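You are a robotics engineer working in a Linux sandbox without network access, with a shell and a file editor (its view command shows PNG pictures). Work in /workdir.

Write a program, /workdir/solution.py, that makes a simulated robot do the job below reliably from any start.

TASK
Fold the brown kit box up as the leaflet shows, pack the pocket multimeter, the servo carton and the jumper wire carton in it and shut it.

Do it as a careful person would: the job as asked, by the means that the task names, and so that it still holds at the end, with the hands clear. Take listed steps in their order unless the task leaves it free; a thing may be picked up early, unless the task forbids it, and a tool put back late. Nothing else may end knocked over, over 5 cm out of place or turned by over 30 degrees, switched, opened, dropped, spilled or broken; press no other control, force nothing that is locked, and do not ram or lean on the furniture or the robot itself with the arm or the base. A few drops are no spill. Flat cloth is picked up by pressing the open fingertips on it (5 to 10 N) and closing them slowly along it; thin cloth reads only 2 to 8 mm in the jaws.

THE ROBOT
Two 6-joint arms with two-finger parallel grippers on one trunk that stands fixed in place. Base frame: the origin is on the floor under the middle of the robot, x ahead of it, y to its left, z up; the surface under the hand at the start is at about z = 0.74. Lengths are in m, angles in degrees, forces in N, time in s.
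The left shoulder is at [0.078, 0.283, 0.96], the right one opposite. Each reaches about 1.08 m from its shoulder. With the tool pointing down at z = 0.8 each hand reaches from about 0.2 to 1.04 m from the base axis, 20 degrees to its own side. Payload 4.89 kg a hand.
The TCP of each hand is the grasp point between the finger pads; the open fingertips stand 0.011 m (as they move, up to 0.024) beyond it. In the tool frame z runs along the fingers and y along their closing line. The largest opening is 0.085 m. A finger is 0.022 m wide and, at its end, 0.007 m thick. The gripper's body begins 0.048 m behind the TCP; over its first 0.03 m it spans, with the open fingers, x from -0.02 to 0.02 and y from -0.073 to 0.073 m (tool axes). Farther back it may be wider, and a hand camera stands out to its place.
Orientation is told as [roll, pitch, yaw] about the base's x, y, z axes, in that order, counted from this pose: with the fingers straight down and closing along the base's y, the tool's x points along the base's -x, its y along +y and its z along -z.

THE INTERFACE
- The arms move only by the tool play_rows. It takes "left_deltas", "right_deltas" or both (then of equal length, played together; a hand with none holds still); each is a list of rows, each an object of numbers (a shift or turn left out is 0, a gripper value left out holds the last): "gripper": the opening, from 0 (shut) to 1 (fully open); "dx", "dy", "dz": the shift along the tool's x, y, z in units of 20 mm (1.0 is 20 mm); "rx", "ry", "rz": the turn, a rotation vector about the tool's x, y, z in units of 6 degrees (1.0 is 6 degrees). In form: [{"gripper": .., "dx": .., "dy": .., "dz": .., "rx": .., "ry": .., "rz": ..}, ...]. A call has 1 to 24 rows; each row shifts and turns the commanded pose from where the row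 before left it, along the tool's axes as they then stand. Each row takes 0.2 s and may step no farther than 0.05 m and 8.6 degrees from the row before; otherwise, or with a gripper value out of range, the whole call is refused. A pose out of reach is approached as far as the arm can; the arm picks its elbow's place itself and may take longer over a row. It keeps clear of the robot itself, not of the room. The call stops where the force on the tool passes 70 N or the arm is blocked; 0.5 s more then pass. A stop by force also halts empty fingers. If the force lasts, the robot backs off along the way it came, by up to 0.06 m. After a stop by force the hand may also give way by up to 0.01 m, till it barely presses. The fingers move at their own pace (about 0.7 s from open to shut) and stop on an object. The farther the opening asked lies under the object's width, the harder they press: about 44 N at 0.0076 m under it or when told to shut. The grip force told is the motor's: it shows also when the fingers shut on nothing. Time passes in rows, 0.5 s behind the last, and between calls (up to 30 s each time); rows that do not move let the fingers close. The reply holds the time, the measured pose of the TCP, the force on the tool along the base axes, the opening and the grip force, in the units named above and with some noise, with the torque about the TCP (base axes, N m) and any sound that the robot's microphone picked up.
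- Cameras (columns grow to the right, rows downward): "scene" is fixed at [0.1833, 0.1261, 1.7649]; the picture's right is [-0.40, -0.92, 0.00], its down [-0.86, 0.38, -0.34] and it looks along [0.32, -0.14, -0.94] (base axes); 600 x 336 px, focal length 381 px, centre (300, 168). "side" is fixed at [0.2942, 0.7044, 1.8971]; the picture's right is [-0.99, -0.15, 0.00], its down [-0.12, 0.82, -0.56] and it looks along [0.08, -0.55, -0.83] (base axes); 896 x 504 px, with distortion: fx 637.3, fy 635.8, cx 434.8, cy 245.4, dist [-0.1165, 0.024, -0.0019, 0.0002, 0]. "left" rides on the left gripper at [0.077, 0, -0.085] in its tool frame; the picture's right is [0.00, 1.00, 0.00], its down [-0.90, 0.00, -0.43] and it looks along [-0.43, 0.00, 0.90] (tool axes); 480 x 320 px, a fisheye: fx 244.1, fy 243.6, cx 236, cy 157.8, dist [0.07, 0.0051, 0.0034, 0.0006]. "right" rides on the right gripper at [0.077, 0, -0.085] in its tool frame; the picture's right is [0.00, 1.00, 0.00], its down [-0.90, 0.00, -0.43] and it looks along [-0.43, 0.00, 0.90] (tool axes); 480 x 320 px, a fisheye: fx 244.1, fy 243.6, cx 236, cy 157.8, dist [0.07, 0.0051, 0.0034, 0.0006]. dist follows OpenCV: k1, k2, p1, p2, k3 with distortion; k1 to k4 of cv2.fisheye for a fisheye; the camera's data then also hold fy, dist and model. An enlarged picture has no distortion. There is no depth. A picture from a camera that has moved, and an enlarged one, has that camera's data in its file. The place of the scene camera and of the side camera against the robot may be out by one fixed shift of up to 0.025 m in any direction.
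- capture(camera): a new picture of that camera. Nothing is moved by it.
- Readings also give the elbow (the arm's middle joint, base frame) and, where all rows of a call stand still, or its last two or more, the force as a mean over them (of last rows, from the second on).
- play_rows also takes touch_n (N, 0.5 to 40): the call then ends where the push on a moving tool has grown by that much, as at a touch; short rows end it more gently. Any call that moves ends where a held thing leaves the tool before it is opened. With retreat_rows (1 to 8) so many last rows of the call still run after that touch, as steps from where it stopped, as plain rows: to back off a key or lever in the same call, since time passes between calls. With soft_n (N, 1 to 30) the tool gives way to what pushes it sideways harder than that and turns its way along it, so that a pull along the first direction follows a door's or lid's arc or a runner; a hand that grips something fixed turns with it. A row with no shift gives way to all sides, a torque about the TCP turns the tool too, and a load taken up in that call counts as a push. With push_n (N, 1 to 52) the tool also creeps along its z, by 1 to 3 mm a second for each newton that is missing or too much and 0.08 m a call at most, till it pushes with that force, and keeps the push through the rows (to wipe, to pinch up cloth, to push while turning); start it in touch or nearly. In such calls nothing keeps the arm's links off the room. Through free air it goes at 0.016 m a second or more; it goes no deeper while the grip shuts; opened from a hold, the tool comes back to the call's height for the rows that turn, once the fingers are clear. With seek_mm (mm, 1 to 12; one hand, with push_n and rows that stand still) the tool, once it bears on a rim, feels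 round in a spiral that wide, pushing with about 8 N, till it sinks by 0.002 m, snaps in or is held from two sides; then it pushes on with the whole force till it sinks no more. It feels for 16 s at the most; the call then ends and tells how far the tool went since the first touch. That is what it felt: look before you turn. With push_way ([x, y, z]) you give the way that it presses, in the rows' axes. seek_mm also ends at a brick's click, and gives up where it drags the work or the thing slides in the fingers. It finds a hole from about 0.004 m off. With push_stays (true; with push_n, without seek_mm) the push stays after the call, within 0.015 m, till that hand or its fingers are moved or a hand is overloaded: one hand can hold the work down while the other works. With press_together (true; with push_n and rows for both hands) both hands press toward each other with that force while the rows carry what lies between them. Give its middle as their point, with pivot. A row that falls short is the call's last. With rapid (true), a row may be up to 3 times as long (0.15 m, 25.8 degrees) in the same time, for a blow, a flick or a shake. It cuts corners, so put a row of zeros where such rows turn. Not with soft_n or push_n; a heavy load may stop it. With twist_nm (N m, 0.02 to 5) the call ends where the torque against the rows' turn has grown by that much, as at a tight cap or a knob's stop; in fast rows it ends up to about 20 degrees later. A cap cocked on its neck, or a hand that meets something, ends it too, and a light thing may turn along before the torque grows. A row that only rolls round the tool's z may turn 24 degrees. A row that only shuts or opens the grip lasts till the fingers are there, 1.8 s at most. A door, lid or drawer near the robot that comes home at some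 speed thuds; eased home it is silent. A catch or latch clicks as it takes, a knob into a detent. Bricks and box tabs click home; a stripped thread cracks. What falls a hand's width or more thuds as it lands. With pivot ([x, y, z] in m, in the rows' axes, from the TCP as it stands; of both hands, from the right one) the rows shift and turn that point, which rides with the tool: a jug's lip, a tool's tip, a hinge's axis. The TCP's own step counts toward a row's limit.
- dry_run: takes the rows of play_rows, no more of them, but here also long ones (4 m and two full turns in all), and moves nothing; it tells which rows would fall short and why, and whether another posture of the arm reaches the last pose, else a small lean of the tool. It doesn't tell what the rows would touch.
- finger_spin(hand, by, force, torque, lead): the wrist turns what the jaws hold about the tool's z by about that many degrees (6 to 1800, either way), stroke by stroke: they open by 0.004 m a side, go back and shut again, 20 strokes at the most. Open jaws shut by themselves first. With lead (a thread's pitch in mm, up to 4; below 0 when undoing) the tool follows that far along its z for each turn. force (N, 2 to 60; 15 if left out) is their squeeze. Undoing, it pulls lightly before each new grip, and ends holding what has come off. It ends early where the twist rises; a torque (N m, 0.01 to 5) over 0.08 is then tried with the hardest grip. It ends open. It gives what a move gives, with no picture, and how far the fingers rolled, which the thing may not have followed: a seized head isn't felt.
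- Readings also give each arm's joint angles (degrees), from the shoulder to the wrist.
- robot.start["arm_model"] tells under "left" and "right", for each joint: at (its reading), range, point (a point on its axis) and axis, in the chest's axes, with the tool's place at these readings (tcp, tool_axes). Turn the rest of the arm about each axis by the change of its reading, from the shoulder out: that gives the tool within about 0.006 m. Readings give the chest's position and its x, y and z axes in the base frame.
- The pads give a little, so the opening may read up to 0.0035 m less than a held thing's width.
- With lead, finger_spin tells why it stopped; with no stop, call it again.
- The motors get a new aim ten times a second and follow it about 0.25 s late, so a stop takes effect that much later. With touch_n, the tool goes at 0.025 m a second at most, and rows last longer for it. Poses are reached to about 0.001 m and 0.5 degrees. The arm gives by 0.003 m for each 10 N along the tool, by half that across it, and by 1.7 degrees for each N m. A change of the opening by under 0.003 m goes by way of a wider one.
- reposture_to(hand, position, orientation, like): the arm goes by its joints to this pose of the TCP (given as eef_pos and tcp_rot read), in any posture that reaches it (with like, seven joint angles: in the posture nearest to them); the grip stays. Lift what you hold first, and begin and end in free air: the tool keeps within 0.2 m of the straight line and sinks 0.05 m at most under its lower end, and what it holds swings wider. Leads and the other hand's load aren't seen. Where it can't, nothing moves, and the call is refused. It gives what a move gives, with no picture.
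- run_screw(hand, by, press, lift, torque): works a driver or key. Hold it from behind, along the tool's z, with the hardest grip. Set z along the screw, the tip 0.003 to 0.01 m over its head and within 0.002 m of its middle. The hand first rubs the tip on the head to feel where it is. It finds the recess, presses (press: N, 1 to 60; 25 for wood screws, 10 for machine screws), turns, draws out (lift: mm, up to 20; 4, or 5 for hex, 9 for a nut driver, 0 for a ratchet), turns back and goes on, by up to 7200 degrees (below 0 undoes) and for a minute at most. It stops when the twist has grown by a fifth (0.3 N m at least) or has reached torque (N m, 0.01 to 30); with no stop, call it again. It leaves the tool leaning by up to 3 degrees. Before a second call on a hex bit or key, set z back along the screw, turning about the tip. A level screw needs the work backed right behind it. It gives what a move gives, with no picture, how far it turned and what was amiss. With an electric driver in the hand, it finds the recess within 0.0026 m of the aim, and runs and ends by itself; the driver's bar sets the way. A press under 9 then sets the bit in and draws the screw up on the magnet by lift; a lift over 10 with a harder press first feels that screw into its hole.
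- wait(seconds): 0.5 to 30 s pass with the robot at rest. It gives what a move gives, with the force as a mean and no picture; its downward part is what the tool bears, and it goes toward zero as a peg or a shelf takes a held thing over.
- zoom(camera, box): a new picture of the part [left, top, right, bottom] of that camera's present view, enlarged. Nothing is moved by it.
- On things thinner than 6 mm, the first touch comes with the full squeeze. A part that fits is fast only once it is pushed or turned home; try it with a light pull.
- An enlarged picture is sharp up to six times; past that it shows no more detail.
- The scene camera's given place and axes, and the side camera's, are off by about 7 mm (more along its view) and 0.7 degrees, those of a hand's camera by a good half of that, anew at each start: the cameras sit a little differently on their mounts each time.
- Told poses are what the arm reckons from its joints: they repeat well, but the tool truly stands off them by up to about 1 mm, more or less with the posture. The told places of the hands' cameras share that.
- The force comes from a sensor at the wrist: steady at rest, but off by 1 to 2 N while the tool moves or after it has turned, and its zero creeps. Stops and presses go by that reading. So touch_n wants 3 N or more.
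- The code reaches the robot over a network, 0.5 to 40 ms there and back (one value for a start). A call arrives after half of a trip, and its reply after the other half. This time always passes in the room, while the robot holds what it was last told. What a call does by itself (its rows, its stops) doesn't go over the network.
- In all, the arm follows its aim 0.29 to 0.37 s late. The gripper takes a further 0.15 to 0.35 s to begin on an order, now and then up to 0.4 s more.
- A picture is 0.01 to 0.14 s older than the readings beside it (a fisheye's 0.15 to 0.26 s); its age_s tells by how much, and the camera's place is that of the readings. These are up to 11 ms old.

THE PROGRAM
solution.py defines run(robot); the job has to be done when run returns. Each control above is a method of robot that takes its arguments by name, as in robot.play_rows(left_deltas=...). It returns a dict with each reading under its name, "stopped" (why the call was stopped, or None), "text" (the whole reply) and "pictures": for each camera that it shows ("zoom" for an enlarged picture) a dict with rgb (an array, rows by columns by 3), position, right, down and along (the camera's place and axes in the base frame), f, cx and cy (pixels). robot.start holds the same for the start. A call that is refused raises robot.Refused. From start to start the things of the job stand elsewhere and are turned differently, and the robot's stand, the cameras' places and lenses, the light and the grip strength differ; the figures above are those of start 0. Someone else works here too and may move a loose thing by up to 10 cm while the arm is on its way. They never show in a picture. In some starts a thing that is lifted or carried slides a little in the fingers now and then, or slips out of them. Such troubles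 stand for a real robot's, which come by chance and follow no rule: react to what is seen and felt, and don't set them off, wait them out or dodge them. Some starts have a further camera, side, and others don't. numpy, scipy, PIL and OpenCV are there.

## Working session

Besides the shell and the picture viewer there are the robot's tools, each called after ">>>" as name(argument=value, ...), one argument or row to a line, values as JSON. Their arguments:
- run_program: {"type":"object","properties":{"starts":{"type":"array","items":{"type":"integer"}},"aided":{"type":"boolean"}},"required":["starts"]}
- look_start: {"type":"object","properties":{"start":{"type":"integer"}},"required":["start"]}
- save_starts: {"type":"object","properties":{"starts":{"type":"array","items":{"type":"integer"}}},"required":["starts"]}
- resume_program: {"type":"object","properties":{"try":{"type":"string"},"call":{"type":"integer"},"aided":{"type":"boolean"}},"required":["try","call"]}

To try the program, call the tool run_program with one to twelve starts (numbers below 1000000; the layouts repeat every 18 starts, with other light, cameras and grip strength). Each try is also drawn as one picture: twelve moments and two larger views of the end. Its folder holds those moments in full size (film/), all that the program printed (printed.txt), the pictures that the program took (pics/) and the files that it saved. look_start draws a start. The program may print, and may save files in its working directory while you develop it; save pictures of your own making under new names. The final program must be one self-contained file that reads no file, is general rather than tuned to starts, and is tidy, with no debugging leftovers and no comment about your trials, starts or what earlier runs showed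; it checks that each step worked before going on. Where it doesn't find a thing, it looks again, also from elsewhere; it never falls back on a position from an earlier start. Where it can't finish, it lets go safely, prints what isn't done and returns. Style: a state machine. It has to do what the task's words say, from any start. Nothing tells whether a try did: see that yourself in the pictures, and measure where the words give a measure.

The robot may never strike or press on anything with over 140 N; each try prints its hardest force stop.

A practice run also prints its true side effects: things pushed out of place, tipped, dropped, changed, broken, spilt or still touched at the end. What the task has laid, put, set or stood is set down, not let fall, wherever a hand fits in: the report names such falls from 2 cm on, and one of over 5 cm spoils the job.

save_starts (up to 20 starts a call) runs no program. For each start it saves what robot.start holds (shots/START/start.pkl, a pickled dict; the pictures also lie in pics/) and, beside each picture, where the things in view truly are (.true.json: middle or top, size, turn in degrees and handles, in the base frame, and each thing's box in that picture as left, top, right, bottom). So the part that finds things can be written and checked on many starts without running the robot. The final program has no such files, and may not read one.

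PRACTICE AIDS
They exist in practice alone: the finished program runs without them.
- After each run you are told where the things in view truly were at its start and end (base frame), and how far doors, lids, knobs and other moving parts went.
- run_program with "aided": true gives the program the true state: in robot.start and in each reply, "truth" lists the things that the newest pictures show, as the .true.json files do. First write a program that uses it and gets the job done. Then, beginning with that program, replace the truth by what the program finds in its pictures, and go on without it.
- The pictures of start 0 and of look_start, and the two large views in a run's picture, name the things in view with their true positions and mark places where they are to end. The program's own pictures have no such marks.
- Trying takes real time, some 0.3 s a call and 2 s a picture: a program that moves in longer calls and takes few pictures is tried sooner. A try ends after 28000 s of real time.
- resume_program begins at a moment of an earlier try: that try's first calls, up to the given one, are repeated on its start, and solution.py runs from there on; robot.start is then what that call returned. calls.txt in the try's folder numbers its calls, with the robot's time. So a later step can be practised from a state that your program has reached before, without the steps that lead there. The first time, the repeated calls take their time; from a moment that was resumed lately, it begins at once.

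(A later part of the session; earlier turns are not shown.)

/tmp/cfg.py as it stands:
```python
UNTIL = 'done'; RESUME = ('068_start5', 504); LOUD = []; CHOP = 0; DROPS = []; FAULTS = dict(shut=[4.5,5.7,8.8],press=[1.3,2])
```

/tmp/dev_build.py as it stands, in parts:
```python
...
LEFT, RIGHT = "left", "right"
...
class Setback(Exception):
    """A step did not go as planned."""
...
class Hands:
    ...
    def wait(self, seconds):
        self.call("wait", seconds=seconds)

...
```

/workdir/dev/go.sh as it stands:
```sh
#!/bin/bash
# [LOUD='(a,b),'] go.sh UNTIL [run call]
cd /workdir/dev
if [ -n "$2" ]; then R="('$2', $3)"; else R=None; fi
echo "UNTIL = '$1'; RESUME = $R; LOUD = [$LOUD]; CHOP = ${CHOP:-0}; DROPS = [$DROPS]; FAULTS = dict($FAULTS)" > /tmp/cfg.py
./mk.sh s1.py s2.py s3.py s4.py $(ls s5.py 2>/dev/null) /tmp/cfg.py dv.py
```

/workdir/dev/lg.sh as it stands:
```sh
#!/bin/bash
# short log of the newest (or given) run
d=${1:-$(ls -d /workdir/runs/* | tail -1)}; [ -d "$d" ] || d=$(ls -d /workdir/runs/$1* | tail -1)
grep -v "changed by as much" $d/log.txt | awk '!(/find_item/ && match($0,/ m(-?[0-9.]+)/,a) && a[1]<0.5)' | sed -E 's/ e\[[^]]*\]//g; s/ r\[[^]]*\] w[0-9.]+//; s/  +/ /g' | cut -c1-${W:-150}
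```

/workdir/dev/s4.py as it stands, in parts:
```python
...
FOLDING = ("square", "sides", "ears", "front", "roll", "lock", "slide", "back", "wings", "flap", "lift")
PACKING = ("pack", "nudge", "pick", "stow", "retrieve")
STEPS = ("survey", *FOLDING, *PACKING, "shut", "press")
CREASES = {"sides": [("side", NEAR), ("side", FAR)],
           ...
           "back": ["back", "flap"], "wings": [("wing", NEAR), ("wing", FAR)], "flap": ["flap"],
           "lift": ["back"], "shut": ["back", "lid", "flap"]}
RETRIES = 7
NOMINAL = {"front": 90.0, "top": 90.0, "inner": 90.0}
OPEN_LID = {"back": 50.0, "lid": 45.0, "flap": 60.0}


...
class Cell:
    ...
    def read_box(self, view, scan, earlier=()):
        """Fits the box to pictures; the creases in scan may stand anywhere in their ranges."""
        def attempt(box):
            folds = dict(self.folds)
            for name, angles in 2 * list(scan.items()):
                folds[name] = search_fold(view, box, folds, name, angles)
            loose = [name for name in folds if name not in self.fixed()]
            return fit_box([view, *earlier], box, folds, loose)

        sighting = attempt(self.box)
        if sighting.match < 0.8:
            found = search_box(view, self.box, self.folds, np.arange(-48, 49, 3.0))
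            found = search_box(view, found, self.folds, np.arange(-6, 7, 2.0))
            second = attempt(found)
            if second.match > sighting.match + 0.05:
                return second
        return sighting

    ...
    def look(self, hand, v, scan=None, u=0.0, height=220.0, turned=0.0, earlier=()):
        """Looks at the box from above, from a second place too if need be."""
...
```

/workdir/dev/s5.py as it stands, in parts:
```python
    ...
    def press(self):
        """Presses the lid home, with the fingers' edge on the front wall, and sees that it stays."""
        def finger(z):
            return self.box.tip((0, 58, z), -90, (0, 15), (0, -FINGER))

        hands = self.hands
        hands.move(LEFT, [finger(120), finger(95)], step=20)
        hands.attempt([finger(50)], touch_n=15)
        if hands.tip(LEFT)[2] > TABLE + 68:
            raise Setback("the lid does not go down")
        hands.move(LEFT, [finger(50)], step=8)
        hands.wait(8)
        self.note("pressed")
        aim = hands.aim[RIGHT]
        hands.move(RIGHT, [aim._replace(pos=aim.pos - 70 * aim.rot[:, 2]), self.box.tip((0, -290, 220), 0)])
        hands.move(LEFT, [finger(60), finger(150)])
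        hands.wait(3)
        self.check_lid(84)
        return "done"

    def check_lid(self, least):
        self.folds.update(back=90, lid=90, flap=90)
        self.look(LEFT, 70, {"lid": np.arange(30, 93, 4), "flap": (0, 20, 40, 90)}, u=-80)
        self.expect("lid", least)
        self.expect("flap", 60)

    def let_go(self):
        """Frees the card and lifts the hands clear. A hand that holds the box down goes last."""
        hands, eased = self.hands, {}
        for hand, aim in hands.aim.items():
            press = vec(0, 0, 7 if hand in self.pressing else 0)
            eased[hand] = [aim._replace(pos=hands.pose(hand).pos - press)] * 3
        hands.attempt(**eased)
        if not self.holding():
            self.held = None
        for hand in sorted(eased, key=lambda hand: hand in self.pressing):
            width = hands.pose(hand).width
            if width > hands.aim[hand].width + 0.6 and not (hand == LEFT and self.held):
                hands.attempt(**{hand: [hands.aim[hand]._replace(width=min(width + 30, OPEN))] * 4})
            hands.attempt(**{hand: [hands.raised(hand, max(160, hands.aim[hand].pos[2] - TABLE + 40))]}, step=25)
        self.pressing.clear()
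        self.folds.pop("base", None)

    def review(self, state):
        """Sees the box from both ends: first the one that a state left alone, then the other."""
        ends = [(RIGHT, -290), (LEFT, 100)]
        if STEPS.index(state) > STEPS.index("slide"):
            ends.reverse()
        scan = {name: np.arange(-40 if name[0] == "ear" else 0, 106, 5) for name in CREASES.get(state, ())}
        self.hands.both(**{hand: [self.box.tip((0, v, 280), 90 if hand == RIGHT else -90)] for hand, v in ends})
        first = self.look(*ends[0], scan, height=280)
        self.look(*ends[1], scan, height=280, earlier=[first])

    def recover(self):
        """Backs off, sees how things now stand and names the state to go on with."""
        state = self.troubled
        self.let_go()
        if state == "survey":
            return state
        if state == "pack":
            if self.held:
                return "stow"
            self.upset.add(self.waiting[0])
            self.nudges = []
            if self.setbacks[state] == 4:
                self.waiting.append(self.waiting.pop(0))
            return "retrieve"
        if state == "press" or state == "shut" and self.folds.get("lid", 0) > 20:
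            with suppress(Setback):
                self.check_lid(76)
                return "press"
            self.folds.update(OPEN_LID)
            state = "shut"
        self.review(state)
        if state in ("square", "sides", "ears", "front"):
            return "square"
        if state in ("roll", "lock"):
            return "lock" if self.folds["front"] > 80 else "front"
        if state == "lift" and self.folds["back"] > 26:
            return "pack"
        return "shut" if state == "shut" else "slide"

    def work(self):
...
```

>>> resume_program(
  try="068_start5",
  call=504,
  aided=true,
)

```text
start 5: the program ran to its end; ended at 1054 s after 121 calls; force stops 0; side effects: none; picture: runs/071_start5/film.png
truly, at the start (base frame, m): brown kit box middle [0.377, -0.204, 0.741], turned -161.0 degrees; pocket multimeter middle [0.279, 0.069, 0.748], turned 25.0 degrees; brown kit box inside top [0.378, -0.206, 0.743], turned -161.0 degrees; servo carton middle [0.275, 0.176, 0.75], turned 152.0 degrees; jumper wire carton middle [0.49, 0.107, 0.748], turned 42.0 degrees; wiring chart middle [0.697, 0.485, 0.915], turned -90.0 degrees; box leaflet middle [0.676, -0.122, 0.873], turned -85.0 degrees; brown kit box left lid wing middle [0.553, -0.365, 0.741], turned to 0.0 degrees (shut 90.0, open 0.0); brown kit box left back ear middle [0.529, -0.264, 0.741], turned to 0.0 degrees (shut 90.0, open 0.0); yellow patch plug middle [0.4, 0.228, 0.746], turned -90.0 degrees; yellow patch plug middle [0.4, 0.318, 0.746], turned -90.0 degrees; brown kit box lid middle [0.443, -0.399, 0.741], turned to 0.0 degrees (shut 90.0, open 0.0); brown kit box left side middle [0.496, -0.164, 0.741], turned to 0.0 degrees (shut 90.0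, open 0.0); brown kit box lid flap middle [0.474, -0.49, 0.741], turned to 0.0 degrees (shut 90.0, open 0.0); blue patch plug middle [0.4, 0.373, 0.746], turned -90.0 degrees; brown kit box back wall middle [0.411, -0.304, 0.741], turned to -0.0 degrees (shut 90.0, open 0.0)
truly, at the end (base frame, m): brown kit box middle [0.386, -0.059, 0.741], turned 180.0 degrees; pocket multimeter middle [0.342, -0.082, 0.751], turned 0.0 degrees; brown kit box inside top [0.386, -0.061, 0.743], turned 180.0 degrees; servo carton middle [0.427, -0.023, 0.753], turned 179.0 degrees; jumper wire carton middle [0.427, -0.091, 0.751], turned 179.0 degrees; brown kit box lid flap middle [0.385, -0.224, 0.933], turned to 56.1 degrees (shut 90.0, open 0.0); brown kit box left lid wing middle [0.481, -0.19, 0.856], turned to 93.9 degrees (shut 90.0, open 0.0); box leaflet middle [0.676, -0.122, 0.873], turned -85.0 degrees; brown kit box lid middle [0.385, -0.205, 0.846], turned to 21.5 degrees (shut 90.0, open 0.0); brown kit box right lid wing middle [0.29, -0.189, 0.856], turned to 94.8 degrees (shut 90.0, open 0.0); brown kit box left side middle [0.488, -0.06, 0.766], turned to 89.9 degrees (shut 90.0, open 0.0); brown kit box left back ear middle [0.46, -0.14, 0.766], turned to 86.5 degrees (shut 90.0, open 0.0); brown kit box wall top middle [0.387, 0.019, 0.79], turned to 87.0 degrees (shut 90.0, open 0.0); brown kit box back wall middle [0.386, -0.158, 0.759], turned to 45.3 degrees (shut 90.0, open 0.0); brown kit box inner wall middle [0.387, 0.015, 0.766], turned to 92.1 degrees (shut 90.0, open 0.0); brown kit box front wall middle [0.387, 0.023, 0.766], turned to 89.4 degrees (shut 90.0, open 0.0)
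truly, parts that move: brown kit box left lid wing turns from 90 (shut) to 0 (open) degrees: 0 at the start, 0 to 93.9 on the way, 93.9 at the end; brown kit box left back ear turns from 90 (shut) to 0 (open) degrees: 0 at the start, 0 to 90.1 on the way, 86.5 at the end; brown kit box lid turns from 90 (shut) to 0 (open) degrees: 0 at the start, -0.4 to 46.2 on the way, 21.5 at the end; brown kit box left side turns from 90 (shut) to 0 (open) degrees: 0 at the start, 0 to 89.9 on the way, 89.9 at the end; brown kit box lid flap turns from 90 (shut) to 0 (open) degrees: 0 at the start, 0 to 56.3 on the way, 56.1 at the end; brown kit box back wall turns from 90 (shut) to 0 (open) degrees: -0 at the start, -0 to 90.5 on the way, 45.3 at the end; brown kit box wall top turns from 90 (shut) to 0 (open) degrees: 87.5 at the start, 87 to 87.5 on the way, 87 at the end; brown kit box inner wall turns from 90 (shut) to 0 (open) degrees: 91.7 at the start, 91.7 to 92.1 on the way, 92.1 at the end
shut: FAULT
shut: FAULT
recover: the box is not to be seen as expected
recover: the box is not to be seen as expected
recover: the box is not to be seen as expected
recover: the box is not to be seen as expected
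recover: the box is not to be seen as expected
recover: the box is not to be seen as expected
Not done: shutting the box.
```

```bash
cd /workdir/dev; cp final_v1.py ../solution.py; W=170 ./lg.sh | head -70
```

```text
== shut call=505 t=892.7
[508] r box 386,-73,-0.2 m0.90 err [ 0.2 -4. ] 0.2 
[511] SETBACK FAULT l[-0.3 93.4 23.9] w0.0 lid=6 back=87 earFb=89
== recover call=511 t=905.2
[518] l box 387,-80,-0.4 m0.83 err [-0.8 1.8] 0.4 back=37 lid=0/-0 flap=55/56
[521] r box 387,-80,-0.3 m0.84 err [-0.7 1.7] 0.3 back=39 lid=-1/-0 flap=20/56
== shut call=521 t=916.8
[524] r box 386,-73,-0.4 m0.88 err [-0. -5.4] 0.4 flap=28/56
[528] SETBACK FAULT l[ 0.1 93.2 24.2] w0.0 back=90 lid=46 earFb=90 earNb=90
== recover call=528 t=933.2
[535] l box 496,-238,-28.4 m0.61 err [-181.7 105.3] 28.4 back=93/75 lid=71/30 flap=34/56
[539] l box 384,-196,-1.2 m0.21 err [ -1.1 136.7] 1.2 back=73/45 lid=40/22 flap=89/56
[542] l box 378,-196,-2.8 m0.24 err [ 0.8 136.7] 2.8 back=62/45 lid=42/22 flap=94/56
[542] SETBACK the box is not to be seen as expected l[ 0. 135.1 349.9] w0.0 
== recover call=542 t=951.8
[548] l box 383,-196,-5.1 m0.38 err [ -9.3 137. ] 5.1 back=88/45 lid=33/22 flap=90/56
[551] l box 379,-196,-6.8 m0.42 err [ -9.8 137.1] 6.8 back=91/45 lid=35/22 flap=90/56
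[555] l box 383,-196,-0.4 m0.24 err [ 2.3 137.3] 0.4 back=60/45 lid=57/22 flap=2/56
[558] l box 379,-196,-2.6 m0.23 err [ 0.3 136.8] 2.6 back=72/45 lid=40/22 flap=91/56
[558] SETBACK the box is not to be seen as expected l[ 0.2 134.5 349.9] w0.0 
== recover call=558 t=971.4
[564] l box 382,-196,-4.8 m0.35 err [ -7.5 137.2] 4.8 back=90/45 lid=34/22 flap=90/56
[567] l box 378,-195,-7.5 m0.42 err [ -9.6 136.2] 7.5 back=91/45 lid=35/22 flap=90/56
[571] l box 379,-195,-3.3 m0.21 err [ -0.5 136.3] 3.3 back=72/45 lid=40/22 flap=90/56
[574] l box 382,-196,-1.6 m0.24 err [ -0.2 137.2] 1.6 back=69/45 lid=46/22 flap=2/56
[574] SETBACK the box is not to be seen as expected l[ 0.3 135.1 350.1] w0.0 
== recover call=574 t=991.5
[580] l box 388,-196,-5.1 m0.41 err [-14.2 136.5] 5.1 back=89/45 lid=34/22 flap=92/56
[583] l box 380,-195,-6.7 m0.44 err [ -9.8 136.2] 6.7 back=91/45 lid=35/22 flap=90/56
[587] l box 383,-196,-1.0 m0.19 err [ 1. 136.8] 1.0 back=68/45 lid=45/22 flap=79/56
[590] l box 379,-196,-2.4 m0.27 err [ 1.4 136.9] 2.4 back=71/45 lid=41/22 flap=95/56
[590] SETBACK the box is not to be seen as expected l[ 0.2 134.4 350.6] w0.0 
== recover call=590 t=1010.9
[596] l box 382,-196,-4.7 m0.28 err [ -7.1 136.7] 4.7 back=89/45 lid=34/22 flap=90/56
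[599] l box 378,-195,-7.2 m0.44 err [ -8.8 136. ] 7.2 back=91/45 lid=35/22 flap=90/56
[603] l box 385,-196,-0.8 m0.26 err [ -0.7 137.1] 0.8 back=61/45 lid=56/22 flap=3/56
[606] l box 380,-196,-2.9 m0.26 err [ -1.3 136.7] 2.9 back=69/45 lid=43/22 flap=93/56
[606] SETBACK the box is not to be seen as expected l[ -0.2 134.5 349.3] w0.0 
== recover call=606 t=1030.3
[612] l box 383,-196,-4.7 m0.38 err [ -8. 136.9] 4.7 back=83/45 lid=32/22 flap=94/56
[615] l box 379,-196,-6.8 m0.42 err [ -8.9 137.1] 6.8 back=89/45 lid=38/22 flap=90/56
[619] l box 507,-251,-21.5 m0.11 err [-183.4 134.4] 21.5 back=105/45 lid=50/22 flap=5/56
[622] l box 499,-236,-33.3 m0.13 err [-191.6 86.4] 33.3 back=108/45 lid=53/22 flap=61/56
[622] SETBACK the box is not to be seen as expected l[ 0.5 135. 350.6] w0.0 
```

View /workdir/runs/071_start5/film.png

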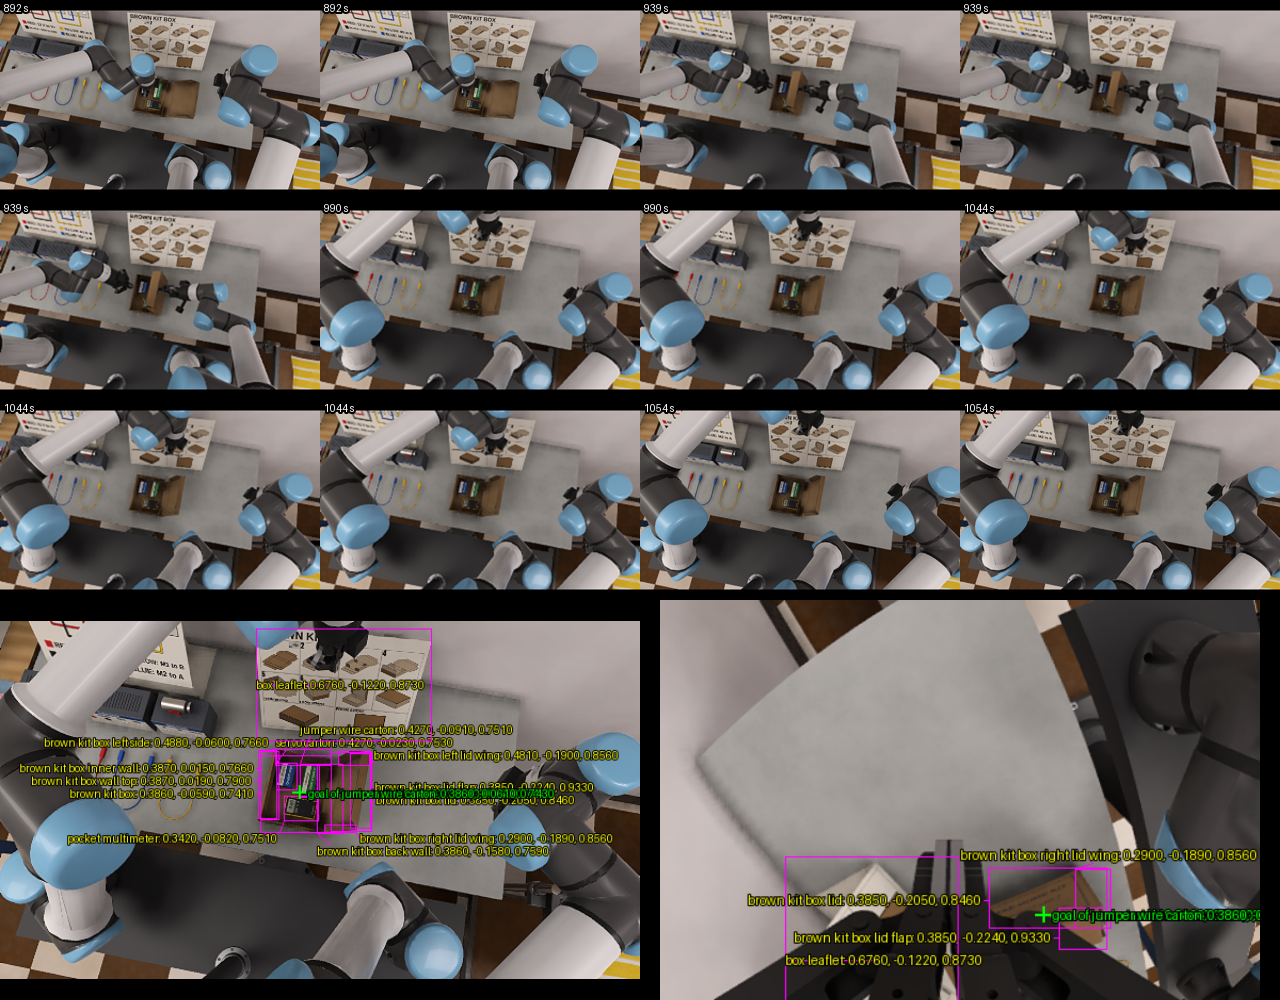

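```bash
cd /workdir/dev; sed -n 95,292p s2.py; grep -h " box " ../runs/0[4-7]*/log.txt | grep -v 071 | awk 'match($0,/ m([0-9.]+)/,a) && a[1]<0.75' | cut -c1-140 | head -70
```

```text
    def mounted(self, mount):
        return (self.told_centre + self.told_axes @ mount[3:],
                self.told_axes @ Rotation.from_rotvec(np.radians(mount[:3])).as_matrix())

    def set_mount(self, mount):
        self.centre, self.axes = self.mounted(mount)

    def pixels(self, points):
        data = self.data
        x, y, z = np.moveaxis((points - self.centre) @ self.axes, -1, 0)
        radius = np.hypot(x, y) + 1e-9
        angle = np.minimum(np.arctan2(radius, z), 1.5)
        scale = angle * np.polyval([*data["dist"][::-1], 1], angle ** 2) / radius
        return np.stack([data["cx"] + data["f"] * x * scale,
                         data["cy"] + data["fy"] * y * scale], -1) - 0.5

    def sample(self, flat, height=0.0):
        """White-balanced colours at (x, y) points over the table, and where they can be seen."""
        points = np.concatenate([flat, np.full(flat.shape[:-1] + (1,), TABLE + height)], -1)
        where = self.pixels(points).astype(np.float32)
        colour = cv2.remap(self.rgb, where, None, cv2.INTER_LINEAR, borderMode=cv2.BORDER_REPLICATE)
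        return colour / self.table, cv2.remap(self.clear, where, None, cv2.INTER_LINEAR) > 0.99

    def cardness(self, colour):
        """0 for the table's hue, 1 for the card's."""
        return warmth(colour) / self.card


def warmth(colour):
    return np.log(colour[..., 0] / colour[..., 2])


def greenness(colour):
    return np.log(colour[..., 1] / np.sqrt(colour[..., 0] * colour[..., 2]))


def shadow(points, centre, height=0.0):
    """Where the rays from a camera through the points meet a level plane."""
    drop = np.maximum(centre[2] - points[..., 2:], 10.0)
    return centre[:2] + (points[..., :2] - centre[:2]) * (centre[2] - TABLE - height) / drop


def grid(middle, half, pitch):
    """Points on the table: x grows along the rows, y down the columns."""
    offsets = np.arange(-half, half + pitch / 2, pitch)
    return np.stack(np.meshgrid(middle[0] + offsets, middle[1] + offsets), -1)


def learn_colours(view):
    """The table is the commonest near-grey under the camera, the card the commonest brown."""
    view.table = np.ones(3)
    colour, seen = view.sample(grid(view.centre[:2] + (120, 0), 260, 5))
    colour = colour[seen]
    warm, green = warmth(colour), greenness(colour)
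    lit = (colour.mean(1) > 0.5 * np.median(colour.mean(1))) & (np.abs(green) < 0.15)
    grey, brown = lit & (np.abs(warm) < 0.25), lit & (warm > 0.35) & (warm < 0.9)
    if grey.sum() < 200 or brown.sum() < 200:
        return None
    table = np.median(colour[grey], 0)
    return table, float(np.median(warm[brown]) - warmth(table))


def card_evidence(view, points):
    """+1 where the picture shows card, -1 where it shows something else, 0 where it can't tell."""
    colour, seen = view.sample(points)
    hue = view.cardness(colour)
    evidence = np.clip(np.minimum(4 * hue - 2, 5.5 - 3 * hue), -1, 1)
    evidence[np.abs(greenness(colour)) > 0.25] = -1
    return (evidence * (seen & (colour.mean(-1) > 0.22))).astype(np.float32)


def silhouette(view, box, corners, points):
    pitch = points[0, 1, 0] - points[0, 0, 0]
    mask = np.zeros(points.shape[:2], np.uint8)
    for panel in corners.values():
        outline = (shadow(box.world(panel), view.centre) - points[0, 0]) / pitch
        cv2.fillConvexPoly(mask, cv2.convexHull(np.int32(np.round(outline * 16))), 1, shift=4)
    return mask


def search_box(view, guess, folds, turns):
    """The pose whose silhouette covers most card and least else, within 25 cm of the guess."""
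    pitch, corners = 5.0, folded(folds)
    field, patch = grid(guess.origin, 630, pitch), grid(guess.origin, 380, pitch)
    evidence, best = card_evidence(view, field), (-np.inf, guess)
    for yaw in guess.yaw + turns:
        mask = silhouette(view, Frame(guess.x, guess.y, yaw), corners, patch)
        _, score, _, at = cv2.minMaxLoc(
            cv2.matchTemplate(evidence, mask.astype(np.float32), cv2.TM_CCORR))
        if score > best[0]:
            best = score, Frame(guess.x + at[0] * pitch - 250, guess.y + at[1] * pitch - 250, wrap(yaw))
    return best[1]


def search_fold(view, box, folds, name, angles):
    """The angle of one crease that explains the picture best; in doubt, the expected one."""
    points = grid(box.world((0, -70, 0)), 400, 2.0)
    evidence = card_evidence(view, points)
    scores = [(evidence * silhouette(view, box, folded({**folds, name: angle}), points)).sum()
              - 0.7 * abs(angle - folds.get(name, 0.0)) for angle in angles]
    return float(angles[int(np.argmax(scores))])


def find_edges(view, box, folds, reach):
    """Looks for the step from card to table across the silhouette of the expected box."""
    corners = folded(folds)
    flat = shadow(box.world(np.concatenate(list(corners.values()))), view.centre)
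    hulls, samples, start = [], [], 0
    for number, panel in enumerate(corners.values()):
        hull = start + cv2.convexHull(np.float32(flat[start:start + len(panel)]), returnPoints=False)[:, 0]
        start += len(panel)
        along = flat[np.roll(hull, -1)] - flat[hull]
        length = np.linalg.norm(along, axis=1) + 1e-9
        normal = along[:, ::-1] * (1, -1) / length[:, None]
        hulls.append((normal, (normal * flat[hull]).sum(1)))
        for first, second, size, out in zip(hull, np.roll(hull, -1), length, normal):
            samples += [(first, second, at / size, *out, number) for at in np.arange(4, size - 3, 4.0)]
    samples = np.array(samples)
    first, second, number = (samples[:, column].astype(int) for column in (0, 1, 5))
    share, normal = samples[:, 2:3], samples[:, 3:5]
    points = flat[first] * (1 - share) + flat[second] * share
    probes = points[:, None] + normal[:, None] * vec(0.1, 3, 7)[:, None]
    free = ~np.any([(probes @ normals.T < limits).all(-1).any(-1) for normals, limits in hulls], 0)
    first, second, number, share, normal, points = (
        values[free] for values in (first, second, number, share, normal, points))

    def lifted(xy):
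        return np.column_stack([xy, np.full(len(xy), TABLE)])

    pixel = 1 / np.linalg.norm(view.pixels(lifted(points + normal)) - view.pixels(lifted(points)), axis=1)
    steps = np.arange(-reach - 4, reach + 4.1, 0.5)
    colour, seen = view.sample(points[:, None] + (normal * pixel[:, None])[:, None] * steps[:, None])
    hue, rows = view.cardness(colour), np.arange(len(points))[:, None]
    spots = np.arange(8, len(steps) - 8)
    likeness = np.clip(hue, 0, 1)
    contrast = sum(likeness[:, spots - k] - likeness[:, spots + k] for k in range(1, 7)) / 6
    spot = spots[np.argmax(contrast - 0.15 * np.abs(steps[spots]) / reach, 1)][:, None]
    inside = colour[rows, spot - np.arange(5, 9)].mean(1)
    outside = colour[rows, spot + np.arange(5, 9)].mean(1)
    tried = seen[rows, spot + np.arange(-8, 9)].all(1) & (outside.mean(1) > 0.22) & (pixel < 4.5)
    good = (tried & (np.abs(view.cardness(inside) - 1.1) < 0.45) & (view.cardness(outside) < 0.4)
            & (view.cardness(outside) > -0.5) & (inside.mean(1) > 0.2))
    window = colour[rows, spot + np.arange(-5, 6)]
    tint, high, low = (values[..., 0] - values[..., 2] for values in (window, inside, outside))
    cover = (tint - low[:, None]) / np.maximum(high - low, 1e-3)[:, None]
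    offset = steps[spot[:, 0]] + 0.5 * (np.clip(cover, -0.2, 1.2).sum(1) - 5.5)
    rays = (lifted(points + normal * (offset * pixel)[:, None]) - view.centre) @ view.axes
    return Edges(first[good], second[good], share[good], normal[good] / pixel[good, None],
                 rays[good], np.bincount(number[tried], minlength=len(PANELS)), number[good])


def edge_errors(edges, corners, centre, axes):
    """How many pixels the edges that were found lie outside the model's silhouette."""
    flat = shadow(corners, centre)
    model = flat[edges.first] * (1 - edges.share) + flat[edges.second] * edges.share
    return ((shadow(centre + edges.rays @ axes.T, centre) - model) * edges.normal).sum(1)


def fit_box(views, box, folds, loose=(), mounts=None):
    """Fits the box's pose, the loose creases and, if given, the camera mounts to the pictures."""
    hands = sorted(mounts or ())
    start = np.concatenate([(box.x, box.y, box.yaw), [folds.get(name, 0.0) for name in loose],
                            *(mounts[hand] for hand in hands)])
    spread = np.concatenate([(20, 20, 5), [6] * len(loose), *([0.3] * 3 + [3, 3, 7] for _ in hands)])
    prior = np.concatenate([start[:3 + len(loose)], np.zeros(6 * len(hands))])

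    def unpack(values):
        return (Frame(*values[:3]), {**folds, **dict(zip(loose, values[3:]))},
                dict(zip(hands, values[3 + len(loose):].reshape(-1, 6))))

    def errors(values, found):
        pose, angles, fitted = unpack(values)
        corners = pose.world(np.concatenate(list(folded(angles).values())))
        return np.concatenate([
            edge_errors(edges, corners, *(view.mounted(fitted[view.hand]) if fitted else (view.centre, view.axes)))
            for view, edges in zip(views, found)])

    values = start
    for reach, softness in ((9, 2.0), (5, 1.0), (3, 0.5), (3, 0.5)):
        found = [find_edges(view, *unpack(values)[:2], reach) for view in views]

        def costs(trial):
            error = errors(trial, found)
            robust = np.sign(error) * softness * np.sqrt(np.log1p((error / softness) ** 2))
            return np.concatenate([robust, (trial - prior) / spread])

        values = least_squares(costs, values, x_scale=spread, max_nfev=12).x
        for view in views if mounts else ():
            view.set_mount(unpack(values)[2][view.hand])
    box, folds, fitted = unpack(values)
    if mounts:
        mounts.update(fitted)
    panels = np.concatenate([edges.panel for edges in found])
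    hits = np.bincount(panels[np.abs(errors(values, found)) < 1.3], minlength=len(PANELS))
    tried = sum(edges.tried for edges in found)
    return Sighting(box, folds, hits.sum() / max(tried.sum(), 60), dict(zip(PANELS, zip(hits, tried))))

[88] l box 433,-239,0.5 m0.74 err [1.1 0.4] -0.5 
[105] l box 441,-238,-1.2 m0.71 err [ 0.2 -0.4] 0.2 earNf=86/85
[111] l box 441,-238,-1.1 m0.69 err [-0.2 -0.3] 0.1 earFf=86/85
[199] l box 443,-109,0.4 m0.64 err [ 0.4 -1.4] -0.4 wingN=100/94
[279] l box 425,-109,-0.1 m0.40 err [19.8 -2. ] 0.1 back=49/38
[78] l box 462,-158,-2.9 m0.74 err [-1.3 -0.9] -0.1 earNf=86/85
[84] l box 463,-158,-2.9 m0.71 err [-1.8 -0.9] -0.1 earFf=86/86
[170] l box 454,-73,-0.0 m0.71 err [-1.4 -1.7] 0.0 wingN=100/94
[72] l box 468,-181,-1.8 m0.73 err [-0.9 -0.1] -0.2 
[78] l box 468,-181,-1.7 m0.71 err [-1.   0.1] -0.3 earNf=86/84
[84] l box 468,-181,-1.7 m0.69 err [-1.2 -1.2] -0.3 earFf=86/85
[113] l box 471,-182,-1.6 m0.69 err [-2.1 -0.2] 0.6 
[170] l box 462,-97,-0.2 m0.62 err [-0.4 -1.5] 0.2 wingN=99/93
[193] r box 463,-97,-0.5 m0.73 err [ 0.4 -2.3] -0.5 flap=58/58
[78] l box 412,-258,-0.4 m0.71 err [-1.7  0.9] 0.4 earNf=86/85
[84] l box 412,-258,-0.3 m0.72 err [-1.8  0.1] 0.3 earFf=86/86
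[170] l box 411,-165,-0.3 m0.70 err [-0.8 -0.1] 0.3 wingN=96/95
[85] l box 429,-193,-1.6 m0.74 err [-0.5 -0.9] 0.6 earNf=86/85
[179] l box 423,-109,-0.0 m0.66 err [ 0.2 -2.3] 0.0 wingN=99/94
[183] l box 365,-37,-0.3 m0.69 err [-0.6 -0.2] 0.3 wingN=99/95
[266] l box 371,-37,-0.4 m0.42 err [-4.9 -0.7] 0.4 
[421] l box 426,-110,-1.2 m0.63 err [ -1.  -18.8] 0.2 
[461] l box 428,-128,-1.2 m0.74 err [-2.8 -0.7] 0.2 
[287] r box 220,20,16.6 m0.19 err [ -25.7 -216.5] 72.4 back=1/37 flap=20/15
[290] r box 417,-12,-38.4 m0.36 err [  41.9 -229.6] 128.4 back=2/23 flap=21/10
[546] r box 386,-59,-0.5 m0.65 err [-0.4  0.5] 0.5 
[566] r box 387,-63,-1.0 m0.67 err [-0.4  1.5] 1.0 back=109 lid=63/90 flap=62/89
[569] r box 387,-61,-0.3 m0.60 err [ 0.3 -0.3] 0.3 lid=63/90 flap=62/89
[585] r box 389,-91,-1.2 m0.45 err [-0.2 -1.4] 0.2 lid=79/95 flap=75/85 wingN=102/93
[588] r box 655,112,2.3 m0.32 err [-274.4 -193.2] -3.3 lid=79/95 flap=75/85 wingN=102/93
[601] r box 389,-90,-1.1 m0.42 err [ 0.1 -1.6] 0.1 flap=75/85 wingN=102/93
[604] r box 652,107,2.6 m0.32 err [-272.3 -187.3] -3.6 flap=75/85 wingN=102/93
[617] r box 389,-91,-1.2 m0.43 err [-0.2 -1.1] 0.2 flap=75/85 wingN=102/93
[620] r box 649,105,5.7 m0.34 err [-278.2 -170.3] -6.7 flap=75/85 wingN=102/93
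[633] r box 389,-91,-1.1 m0.45 err [-0.  -1.1] 0.1 flap=75/85 wingN=102/93
[636] r box 653,109,3.7 m0.39 err [-276.3 -183.1] -4.7 flap=75/85 wingN=102/93
[523] l box 388,-79,-0.4 m0.70 err [-2.2  2.2] 0.4 back=0/86 lid=45/82 flap=60/92
[529] r box 386,-77,-0.3 m0.45 err [-0.1 -0.3] 0.3 back=103/86 lid=64/82 flap=69/92
[532] r box 388,-80,-2.6 m0.15 err [-2.4  3.1] 2.6 back=102/86 lid=64/82 flap=69/92
[545] r box 386,-76,-0.3 m0.42 err [-0.1 -1.1] 0.3 flap=65/92
[548] r box 541,59,-13.4 m0.40 err [-119.9 -167.9] 13.4 flap=65/92
[558] r box 387,-77,-0.5 m0.49 err [-0.6  0. ] 0.5 back=104/86 lid=82/82 flap=66/92
[564] r box 386,-76,-0.2 m0.45 err [-0.1 -0.9] 0.2 flap=65/92
[567] r box 543,59,-13.7 m0.43 err [-120.  -168.9] 13.7 flap=65/92
[580] r box 386,-76,-0.1 m0.43 err [-0.3 -0.8] 0.1 flap=65/92
[583] r box 542,59,-13.3 m0.38 err [-120.9 -168.2] 13.3 flap=65/92
[596] r box 386,-76,-0.2 m0.43 err [ 0.  -1.5] 0.2 flap=65/92
[599] r box 542,58,-13.3 m0.43 err [-120.3 -167.1] 13.3 flap=65/92
[612] r box 386,-76,-0.2 m0.43 err [ 0.1 -0.9] 0.2 flap=65/92
[615] r box 543,59,-14.0 m0.42 err [-119. -170.] 14.0 flap=65/92
[628] r box 386,-76,-0.0 m0.45 err [-0.1 -1.4] 0.0 flap=65/92
[631] r box 534,52,-8.4 m0.40 err [-127.7 -149.3] 8.4 flap=65/92
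[535] l box 496,-238,-28.4 m0.61 err [-181.7  105.3] 28.4 back=93/75 lid=71/30 flap=34/56
[539] l box 384,-196,-1.2 m0.21 err [ -1.1 136.7] 1.2 back=73/45 lid=40/22 flap=89/56
[542] l box 378,-196,-2.8 m0.24 err [  0.8 136.7] 2.8 back=62/45 lid=42/22 flap=94/56
[548] l box 383,-196,-5.1 m0.38 err [ -9.3 137. ] 5.1 back=88/45 lid=33/22 flap=90/56
[551] l box 379,-196,-6.8 m0.42 err [ -9.8 137.1] 6.8 back=91/45 lid=35/22 flap=90/56
[555] l box 383,-196,-0.4 m0.24 err [  2.3 137.3] 0.4 back=60/45 lid=57/22 flap=2/56
[558] l box 379,-196,-2.6 m0.23 err [  0.3 136.8] 2.6 back=72/45 lid=40/22 flap=91/56
[564] l box 382,-196,-4.8 m0.35 err [ -7.5 137.2] 4.8 back=90/45 lid=34/22 flap=90/56
[567] l box 378,-195,-7.5 m0.42 err [ -9.6 136.2] 7.5 back=91/45 lid=35/22 flap=90/56
[571] l box 379,-195,-3.3 m0.21 err [ -0.5 136.3] 3.3 back=72/45 lid=40/22 flap=90/56
[574] l box 382,-196,-1.6 m0.24 err [ -0.2 137.2] 1.6 back=69/45 lid=46/22 flap=2/56
[580] l box 388,-196,-5.1 m0.41 err [-14.2 136.5] 5.1 back=89/45 lid=34/22 flap=92/56
[583] l box 380,-195,-6.7 m0.44 err [ -9.8 136.2] 6.7 back=91/45 lid=35/22 flap=90/56
[587] l box 383,-196,-1.0 m0.19 err [  1.  136.8] 1.0 back=68/45 lid=45/22 flap=79/56
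[590] l box 379,-196,-2.4 m0.27 err [  1.4 136.9] 2.4 back=71/45 lid=41/22 flap=95/56
[596] l box 382,-196,-4.7 m0.28 err [ -7.1 136.7] 4.7 back=89/45 lid=34/22 flap=90/56
[599] l box 378,-195,-7.2 m0.44 err [ -8.8 136. ] 7.2 back=91/45 lid=35/22 flap=90/56
[603] l box 385,-196,-0.8 m0.26 err [ -0.7 137.1] 0.8 back=61/45 lid=56/22 flap=3/56
```

```bash
cd /workdir/dev; python3 - <<'PY'
s=open('s5.py').read()
old=s[s.index('        hands.wait(3)\n        self.check_lid(84)'):s.index('    def let_go(self):')]
new='''        hands.wait(3)
        if not self.lid_down(84):
            raise Setback("the lid does not stay shut")
        return "done"

    def lid_down(self, least):
        """Whether the box looks shut, flap inside. If not, what was known of it is kept."""
        known = self.box, self.folds
        self.folds = {**self.folds, **SHUT_LID}
        with suppress(Setback):
            self.look(LEFT, 70, {"lid": np.arange(30, 93, 4), "flap": (0, 20, 40, 90)}, u=-80)
            if self.folds["lid"] >= least and self.folds["flap"] >= 60:
                return True
        self.box, self.folds = known
        return False

'''
s=s.replace(old,new)
old=s[s.index('        first = self.look(*ends[0], scan, height=280)'):s.index('    def recover(self):')]
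new='''        if not (state in CLOSING and self.lid_down(76)):
            first = self.look(*ends[0], scan, height=280)
            self.look(*ends[1], scan, height=280, earlier=[first])

'''
s=s.replace(old,new)
old=s[s.index('        if state == "press" or state == "shut"'):s.index('        self.review(state)\n')]
s=s.replace(old,'')
s=s.replace('''        if state == "lift" and self.folds["back"] > 26:
            return "pack"
        return "shut" if state == "shut" else "slide"
''','''        if state in CLOSING:
            return "press" if self.folds["lid"] >= 76 else "shut"
        return "pack" if state == "lift" and self.folds["back"] > 26 else "slide"
''')
open('s5.py','w').write(s)
s=open('s4.py').read()
s=s.replace('''STEPS = ("survey", *FOLDING, *PACKING, "shut", "press")''','''CLOSING = ("shut", "press")
STEPS = ("survey", *FOLDING, *PACKING, *CLOSING)''')
s=s.replace('''"lift": ["back"], "shut": ["back", "lid", "flap"]}''','''"lift": ["back"], "shut": ["back", "lid", "flap"], "press": ["back", "lid", "flap"]}''')
s=s.replace('''OPEN_LID = {"back": 50.0, "lid": 45.0, "flap": 60.0}
''','''OPEN_LID = {"back": 50.0, "lid": 35.0, "flap": 60.0}
SHUT_LID = {"back": 90.0, "lid": 90.0, "flap": 90.0}
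''')
s=s.replace('''            if second.match > sighting.match + 0.05:
                return second
''','''            far = np.linalg.norm(second.box.origin - self.box.origin) > 130
            if second.match > max(sighting.match + 0.05, 0.75 * far):
                return second
''')
open('s4.py','w').write(s)
PY
FAULTS='shut=[4.5,5.7,8.8],press=[1.3,2]' ./go.sh done 068_start5 504
```

```text
(no output)
```

>>> resume_program(
  try="068_start5",
  call=504,
  aided=true,
)

```text
start 5: the program ran to its end; ended at 962 s after 41 calls; force stops 0; side effects: none; picture: runs/072_start5/film.png
truly, at the start (base frame, m): brown kit box middle [0.377, -0.204, 0.741], turned -161.0 degrees; pocket multimeter middle [0.279, 0.069, 0.748], turned 25.0 degrees; brown kit box inside top [0.378, -0.206, 0.743], turned -161.0 degrees; servo carton middle [0.275, 0.176, 0.75], turned 152.0 degrees; jumper wire carton middle [0.49, 0.107, 0.748], turned 42.0 degrees; wiring chart middle [0.697, 0.485, 0.915], turned -90.0 degrees; box leaflet middle [0.676, -0.122, 0.873], turned -85.0 degrees; brown kit box left lid wing middle [0.553, -0.365, 0.741], turned to 0.0 degrees (shut 90.0, open 0.0); brown kit box left back ear middle [0.529, -0.264, 0.741], turned to 0.0 degrees (shut 90.0, open 0.0); yellow patch plug middle [0.4, 0.228, 0.746], turned -90.0 degrees; yellow patch plug middle [0.4, 0.318, 0.746], turned -90.0 degrees; brown kit box lid middle [0.443, -0.399, 0.741], turned to 0.0 degrees (shut 90.0, open 0.0); brown kit box left side middle [0.496, -0.164, 0.741], turned to 0.0 degrees (shut 90.0, open 0.0); brown kit box lid flap middle [0.474, -0.49, 0.741], turned to 0.0 degrees (shut 90.0, open 0.0); blue patch plug middle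 [0.4, 0.373, 0.746], turned -90.0 degrees; brown kit box back wall middle [0.411, -0.304, 0.741], turned to -0.0 degrees (shut 90.0, open 0.0)
truly, at the end (base frame, m): brown kit box middle [0.386, -0.077, 0.741], turned 180.0 degrees; pocket multimeter middle [0.342, -0.1, 0.751], turned 0.0 degrees; brown kit box inside top [0.386, -0.079, 0.743], turned 180.0 degrees; servo carton middle [0.427, -0.041, 0.753], turned 179.0 degrees; jumper wire carton middle [0.427, -0.109, 0.751], turned 179.0 degrees; brown kit box lid flap middle [0.385, -0.317, 0.884], turned to 56.3 degrees (shut 90.0, open 0.0); brown kit box lid middle [0.385, -0.258, 0.818], turned to -0.3 degrees (shut 90.0, open 0.0); brown kit box wall top middle [0.386, 0.001, 0.79], turned to 87.8 degrees (shut 90.0, open 0.0); brown kit box left lid wing middle [0.481, -0.249, 0.834], turned to 93.9 degrees (shut 90.0, open 0.0); brown kit box right lid wing middle [0.29, -0.249, 0.834], turned to 94.8 degrees (shut 90.0, open 0.0); brown kit box right front ear middle [0.314, 0.001, 0.766], turned to 89.6 degrees (shut 90.0, open 0.0); brown kit box right side middle [0.285, -0.077, 0.766], turned to 89.9 degrees (shut 90.0, open 0.0); brown kit box inner wall middle [0.386, -0.003, 0.766], turned to 91.4 degrees (shut 90.0, open 0.0); brown kit box front wall middle [0.386, 0.004, 0.766], turned to 89.4 degrees (shut 90.0, open 0.0); brown kit box right back ear middle [0.311, -0.157, 0.765], turned to 86.4 degrees (shut 90.0, open 0.0); brown kit box left side middle [0.488, -0.078, 0.766], turned to 89.9 degrees (shut 90.0, open 0.0)
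truly, parts that move: brown kit box left lid wing turns from 90 (shut) to 0 (open) degrees: 0 at the start, 0 to 93.9 on the way, 93.9 at the end; brown kit box left back ear turns from 90 (shut) to 0 (open) degrees: 0 at the start, 0 to 89.4 on the way, 86.1 at the end; brown kit box lid turns from 90 (shut) to 0 (open) degrees: 0 at the start, -0.3 to 6.4 on the way, -0.3 at the end; brown kit box left side turns from 90 (shut) to 0 (open) degrees: 0 at the start, 0 to 89.9 on the way, 89.9 at the end; brown kit box lid flap turns from 90 (shut) to 0 (open) degrees: 0 at the start, 0 to 56.3 on the way, 56.3 at the end; brown kit box back wall turns from 90 (shut) to 0 (open) degrees: -0 at the start, -0 to 86.4 on the way, 37.8 at the end; brown kit box wall top turns from 90 (shut) to 0 (open) degrees: 87.5 at the start, 87.5 to 87.8 on the way, 87.8 at the end; brown kit box inner wall turns from 90 (shut) to 0 (open) degrees: 91.7 at the start, 91.4 to 91.7 on the way, 91.4 at the end
shut: FAULT
press: FAULT
press: FAULT
The box is folded, packed and shut.
```

```bash
cd /workdir/dev; cp final_v1.py ../solution.py; W=170 ./lg.sh | head -90
```

```text
== shut call=505 t=892.7
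[508] r box 386,-72,-0.3 m0.90 err [-0.3 -4.6] 0.3 
[511] SETBACK FAULT l[-0.3 93.2 24. ] w0.0 lid=6 back=86 earFb=89
== recover call=511 t=905.1
[518] l box 389,-80,-0.3 m0.85 err [-2.7 2.6] 0.3 back=96/38 lid=90/-0 flap=90/56
== press call=518 t=914.5
[519] SETBACK FAULT l[-59. 70.6 190.5] w0.0 
== recover call=519 t=916.1
[526] l box 389,-80,-0.3 m0.79 err [-3.4 2.6] 0.3 back=95/38 lid=90/-0 flap=90/56
== press call=526 t=922.7
[528] SETBACK FAULT l[ 0.4 68.8 54.4] w0.0 earFb=86
== recover call=528 t=929.0
[535] l box 390,-80,-0.2 m0.83 err [-3.6 2.6] 0.2 back=95/38 lid=90/-0 flap=90/56
== press call=535 t=936.5
[539] pressed l[ 0.2 68.1 53.8] w0.0 
[545] l box 390,-80,-0.4 m0.78 err [-3.9 2.8] 0.4 back=96/38 lid=90/-0 flap=90/56
```

```bash
cd /workdir/dev; cat vt.py | head -40; sed -n 70,94p s2.py; ls ../runs/072_start5/pics ../runs/058_start101/pics | tail -50; cat s3.py | sed -n 100,154p
```

```text
import glob, json, pickle, sys, time
from PIL import Image
exec(open('/workdir/dev/s1.py').read()); exec(open('/workdir/dev/s2.py').read()); exec(open('/workdir/dev/s3.py').read())
np.set_printoptions(precision=2, suppress=True, linewidth=200)
def loadp(f):
    p=json.load(open(f.replace('.png','.json'))); p['rgb']=np.array(Image.open(f).convert('RGB')); return p
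def own(p, w=85):
    A=np.array([p['right'],p['down'],p['along']]).T; C=np.array([[0,1,0],[-0.902,0,-0.431],[-0.431,0,0.902]]).T
    R=A@C.T; t=1000*np.array(p['position'])-R@vec(77,0,-85)
    return [(t+R@vec(0,s*(w/2+a),z),r) for s in (1,-1) for a,z,r in ((4,tip_length(w)-8,15),(6,-12,17),(12,-30,22),(8,-50,28))]
def truebox(n):
    th={}
    for f in glob.glob(f'/workdir/shots/{n}/pics/*.true.json'):
        for t in json.load(open(f))['things']: th[t['name']]=t
    return th
def survey(n, run=36):
    fs=[f for f in sorted(glob.glob(f'/workdir/runs/{run:03d}_start{n}/pics/*.png')) if '000_' not in f]
    views=[]
    for f in fs:
        p=loadp(f); views.append(View(p, LEFT if 'left' in f else RIGHT, own(p)))
    for h in (LEFT,RIGHT):
        c=learn_colours([v for v in views if v.hand==h][0])
        for v in views:
            if v.hand==h: v.table,v.card=c
    box=search_box(views[1],Frame(420,-160,0),{},np.arange(-180,180,4.0))
    mounts={LEFT:np.zeros(6),RIGHT:np.zeros(6)}
    s=fit_box(views,box,{},(),mounts)
    return views,box,s,mounts
if __name__=='__main__':
    acc=0;cnt=0
    for n in (0,1,2,3,4,5,9,10,13,14,15,17):
        t=time.time(); views,b0,s,m=survey(n); T=truebox(n)['brown kit box']; b=s.box
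        print(n,'coarse %.0f %.0f %.0f'%(b0.x-b.x,b0.y-b.y,b0.yaw-b.yaw),'err %.1f %.1f %.1f'%(b.x-1000*T['centre'][0],b.y-1000*T['centre'][1],wrap(b.yaw-T['yaw']+180)),'match %.2f'%s.match,'card %.2f %.2f'%(views[0].card,views[1].card),m[LEFT],m[RIGHT],'%.1fs'%(time.time()-t))
        U,V=np.meshgrid(np.arange(-170,170,.4),np.arange(200,-340,-.4)); P=b.world(np.stack([U,V,0*U],-1))[...,:2]
        for v in views[2:]:
            c,seen=v.sample(P,2); acc=acc+c*seen[...,None]; cnt=cnt+seen[...,None]
    im=np.uint8(np.clip(acc/np.maximum(cnt,1)*170,0,255)); np.save('/tmp/avg.npy',im)
    im=im.copy()
    for c in folded({}).values():
        q=np.stack([(c[:,0]+170)/.4,(200-c[:,1])/.4],1); cv2.polylines(im,[cv2.convexHull(np.int32(q*16))],True,(255,0,0),1,cv2.LINE_AA,4)

# ---------------------------------------------------------------------------- pictures

Sighting = namedtuple("Sighting", "box folds match seen")
Edges = namedtuple("Edges", "first second share normal rays tried panel")


class View:
    """One picture of a hand camera. The mount is its turn and shift against the told place."""

    def __init__(self, picture, hand, obstacles):
        self.data, self.hand = picture, hand
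        self.told_centre = 1000 * vec(*picture["position"])
        self.told_axes = np.array([picture["right"], picture["down"], picture["along"]], float).T
        self.set_mount(np.zeros(6))
        self.rgb = picture["rgb"].astype(np.float32) + 2
        self.table, self.card = np.ones(3), None
        clear = np.full(self.rgb.shape[:2], 1, np.uint8)
        for centre, radius in obstacles:
            offset = (centre - self.centre) @ self.axes
            distance = np.linalg.norm(offset)
            if distance > radius and offset[2] > 0.1 * distance:
                size = 1.15 * picture["f"] * np.arcsin(radius / distance)
                cv2.circle(clear, tuple(map(int, self.pixels(centre))), int(size), 0, -1)
        self.clear = clear.astype(np.float32)
234_right.json
234_right.png
250_right.json
250_right.png
253_left.json
253_left.png
257_left.json
257_left.png
260_left.json
260_left.png
267_left.json
267_left.png
275_left.json
275_left.png
278_left.json
278_left.png
281_left.json
281_left.png
288_left.json
288_left.png
296_left.json
296_left.png
299_left.json
299_left.png
302_left.json
302_left.png
305_left.json
305_left.png
313_left.json
313_left.png
320_left.json
320_left.png
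323_right.json
323_right.png
342_left.json
342_left.png

../runs/072_start5/pics:
558_left.json
558_left.png
562_right.json
562_right.png
572_left.json
572_left.png
580_left.json
580_left.png
589_left.json
589_left.png
600_left.json
600_left.png
    total, count = 0.0, 1e-3
    for view in views:
        colour, seen = view.sample(points)
        card = cv2.dilate(silhouette(view, box, folded({}), points), np.ones((7, 7), np.uint8))
        usable = cv2.erode(np.uint8(seen), np.ones((5, 5), np.uint8)) * (1 - card)
        light = cv2.GaussianBlur(np.log(colour.mean(-1)), (0, 0), 1)
        total = total + usable * np.clip(np.gradient(light, axis=1), -0.08, 0.08)
        count = count + usable
    rise = np.clip(total / np.maximum(count, 1.5), 0, None) * (points[..., 0] > box.x + 140)
    rows, columns = np.indices(rise.shape)
    slopes = np.linspace(-0.2, 0.2, 41)
    lines = [np.round(columns - slope * (rows - len(rise) / 2)).astype(int) + 40 for slope in slopes]
    scores = np.array([np.bincount(line.ravel(), np.where(rise > 0.025, rise, 0).ravel(), len(rise) + 80)
                       for line in lines])
    if scores.max() < 1.5:
        return None
    first = np.argmax(scores.max(0) > 0.6 * scores.max())
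    slope, column = np.unravel_index(np.argmax(scores[:, :first + 4]), (len(slopes), first + 4))
    foot = points[(lines[slope] == column) & (rise > 0.025)]
    return float(np.percentile(foot[:, 0], 15))



def find_clutter(view, item, pose):
    """Points round an item where a picture from over it does not show the bare table.

    Close to the item only the hue counts, for its shadow lies there.
    """
    pitch = 2.5
    points = grid(pose.origin, 180, pitch)
    colour, seen = view.sample(points)
    colour = cv2.GaussianBlur(np.float32(colour), (0, 0), 0.7)
    light = np.log(colour.mean(-1))
    tinted = (np.abs(warmth(colour)) > 0.22) | (np.abs(greenness(colour)) > 0.12)
    marked = (light < -1.0) | (np.hypot(*np.gradient(light)) > 0.11) | ~seen
    corners = np.array([(x, y, z) for x in (-0.5, 0.5) for y in (-0.5, 0.5) for z in (0, 1)]) * item.size
    gap = pitch * cv2.distanceTransform(1 - silhouette(view, pose, {item: corners}, points), cv2.DIST_L2, 3)
    return points[tinted & (gap > 7) | marked & (gap > 22)]


def find_paint(view, item, middle, half):
    """The middle of the largest patch in an item's own colour, however the item stands; or None."""
    pitch = 2.0
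    points = grid(middle, half, pitch)
    colour, seen = view.sample(points, 35)
    hue, own = features(cv2.GaussianBlur(np.float32(colour), (0, 0), 1))[..., :2], features(vec(*item.paint))[:2]
    strength = hue @ own / (own @ own)
    mask = seen & (strength > 0.5) & (np.linalg.norm(hue - strength[..., None] * own, axis=-1) < 0.4 * strength)
    mask = cv2.morphologyEx(np.uint8(mask), cv2.MORPH_CLOSE, np.ones((9, 9), np.uint8))
    outlines = cv2.findContours(mask, cv2.RETR_EXTERNAL, cv2.CHAIN_APPROX_SIMPLE)[0]
    patches = [cv2.moments(cv2.convexHull(outline)) for outline in outlines]
    patch = max(patches, key=lambda moments: moments["m00"], default={"m00": 0})
    if patch["m00"] * pitch ** 2 < 600:
        return None
    return vec(*points[0, 0] + pitch * vec(patch["m10"], patch["m01"]) / patch["m00"], TABLE)
```

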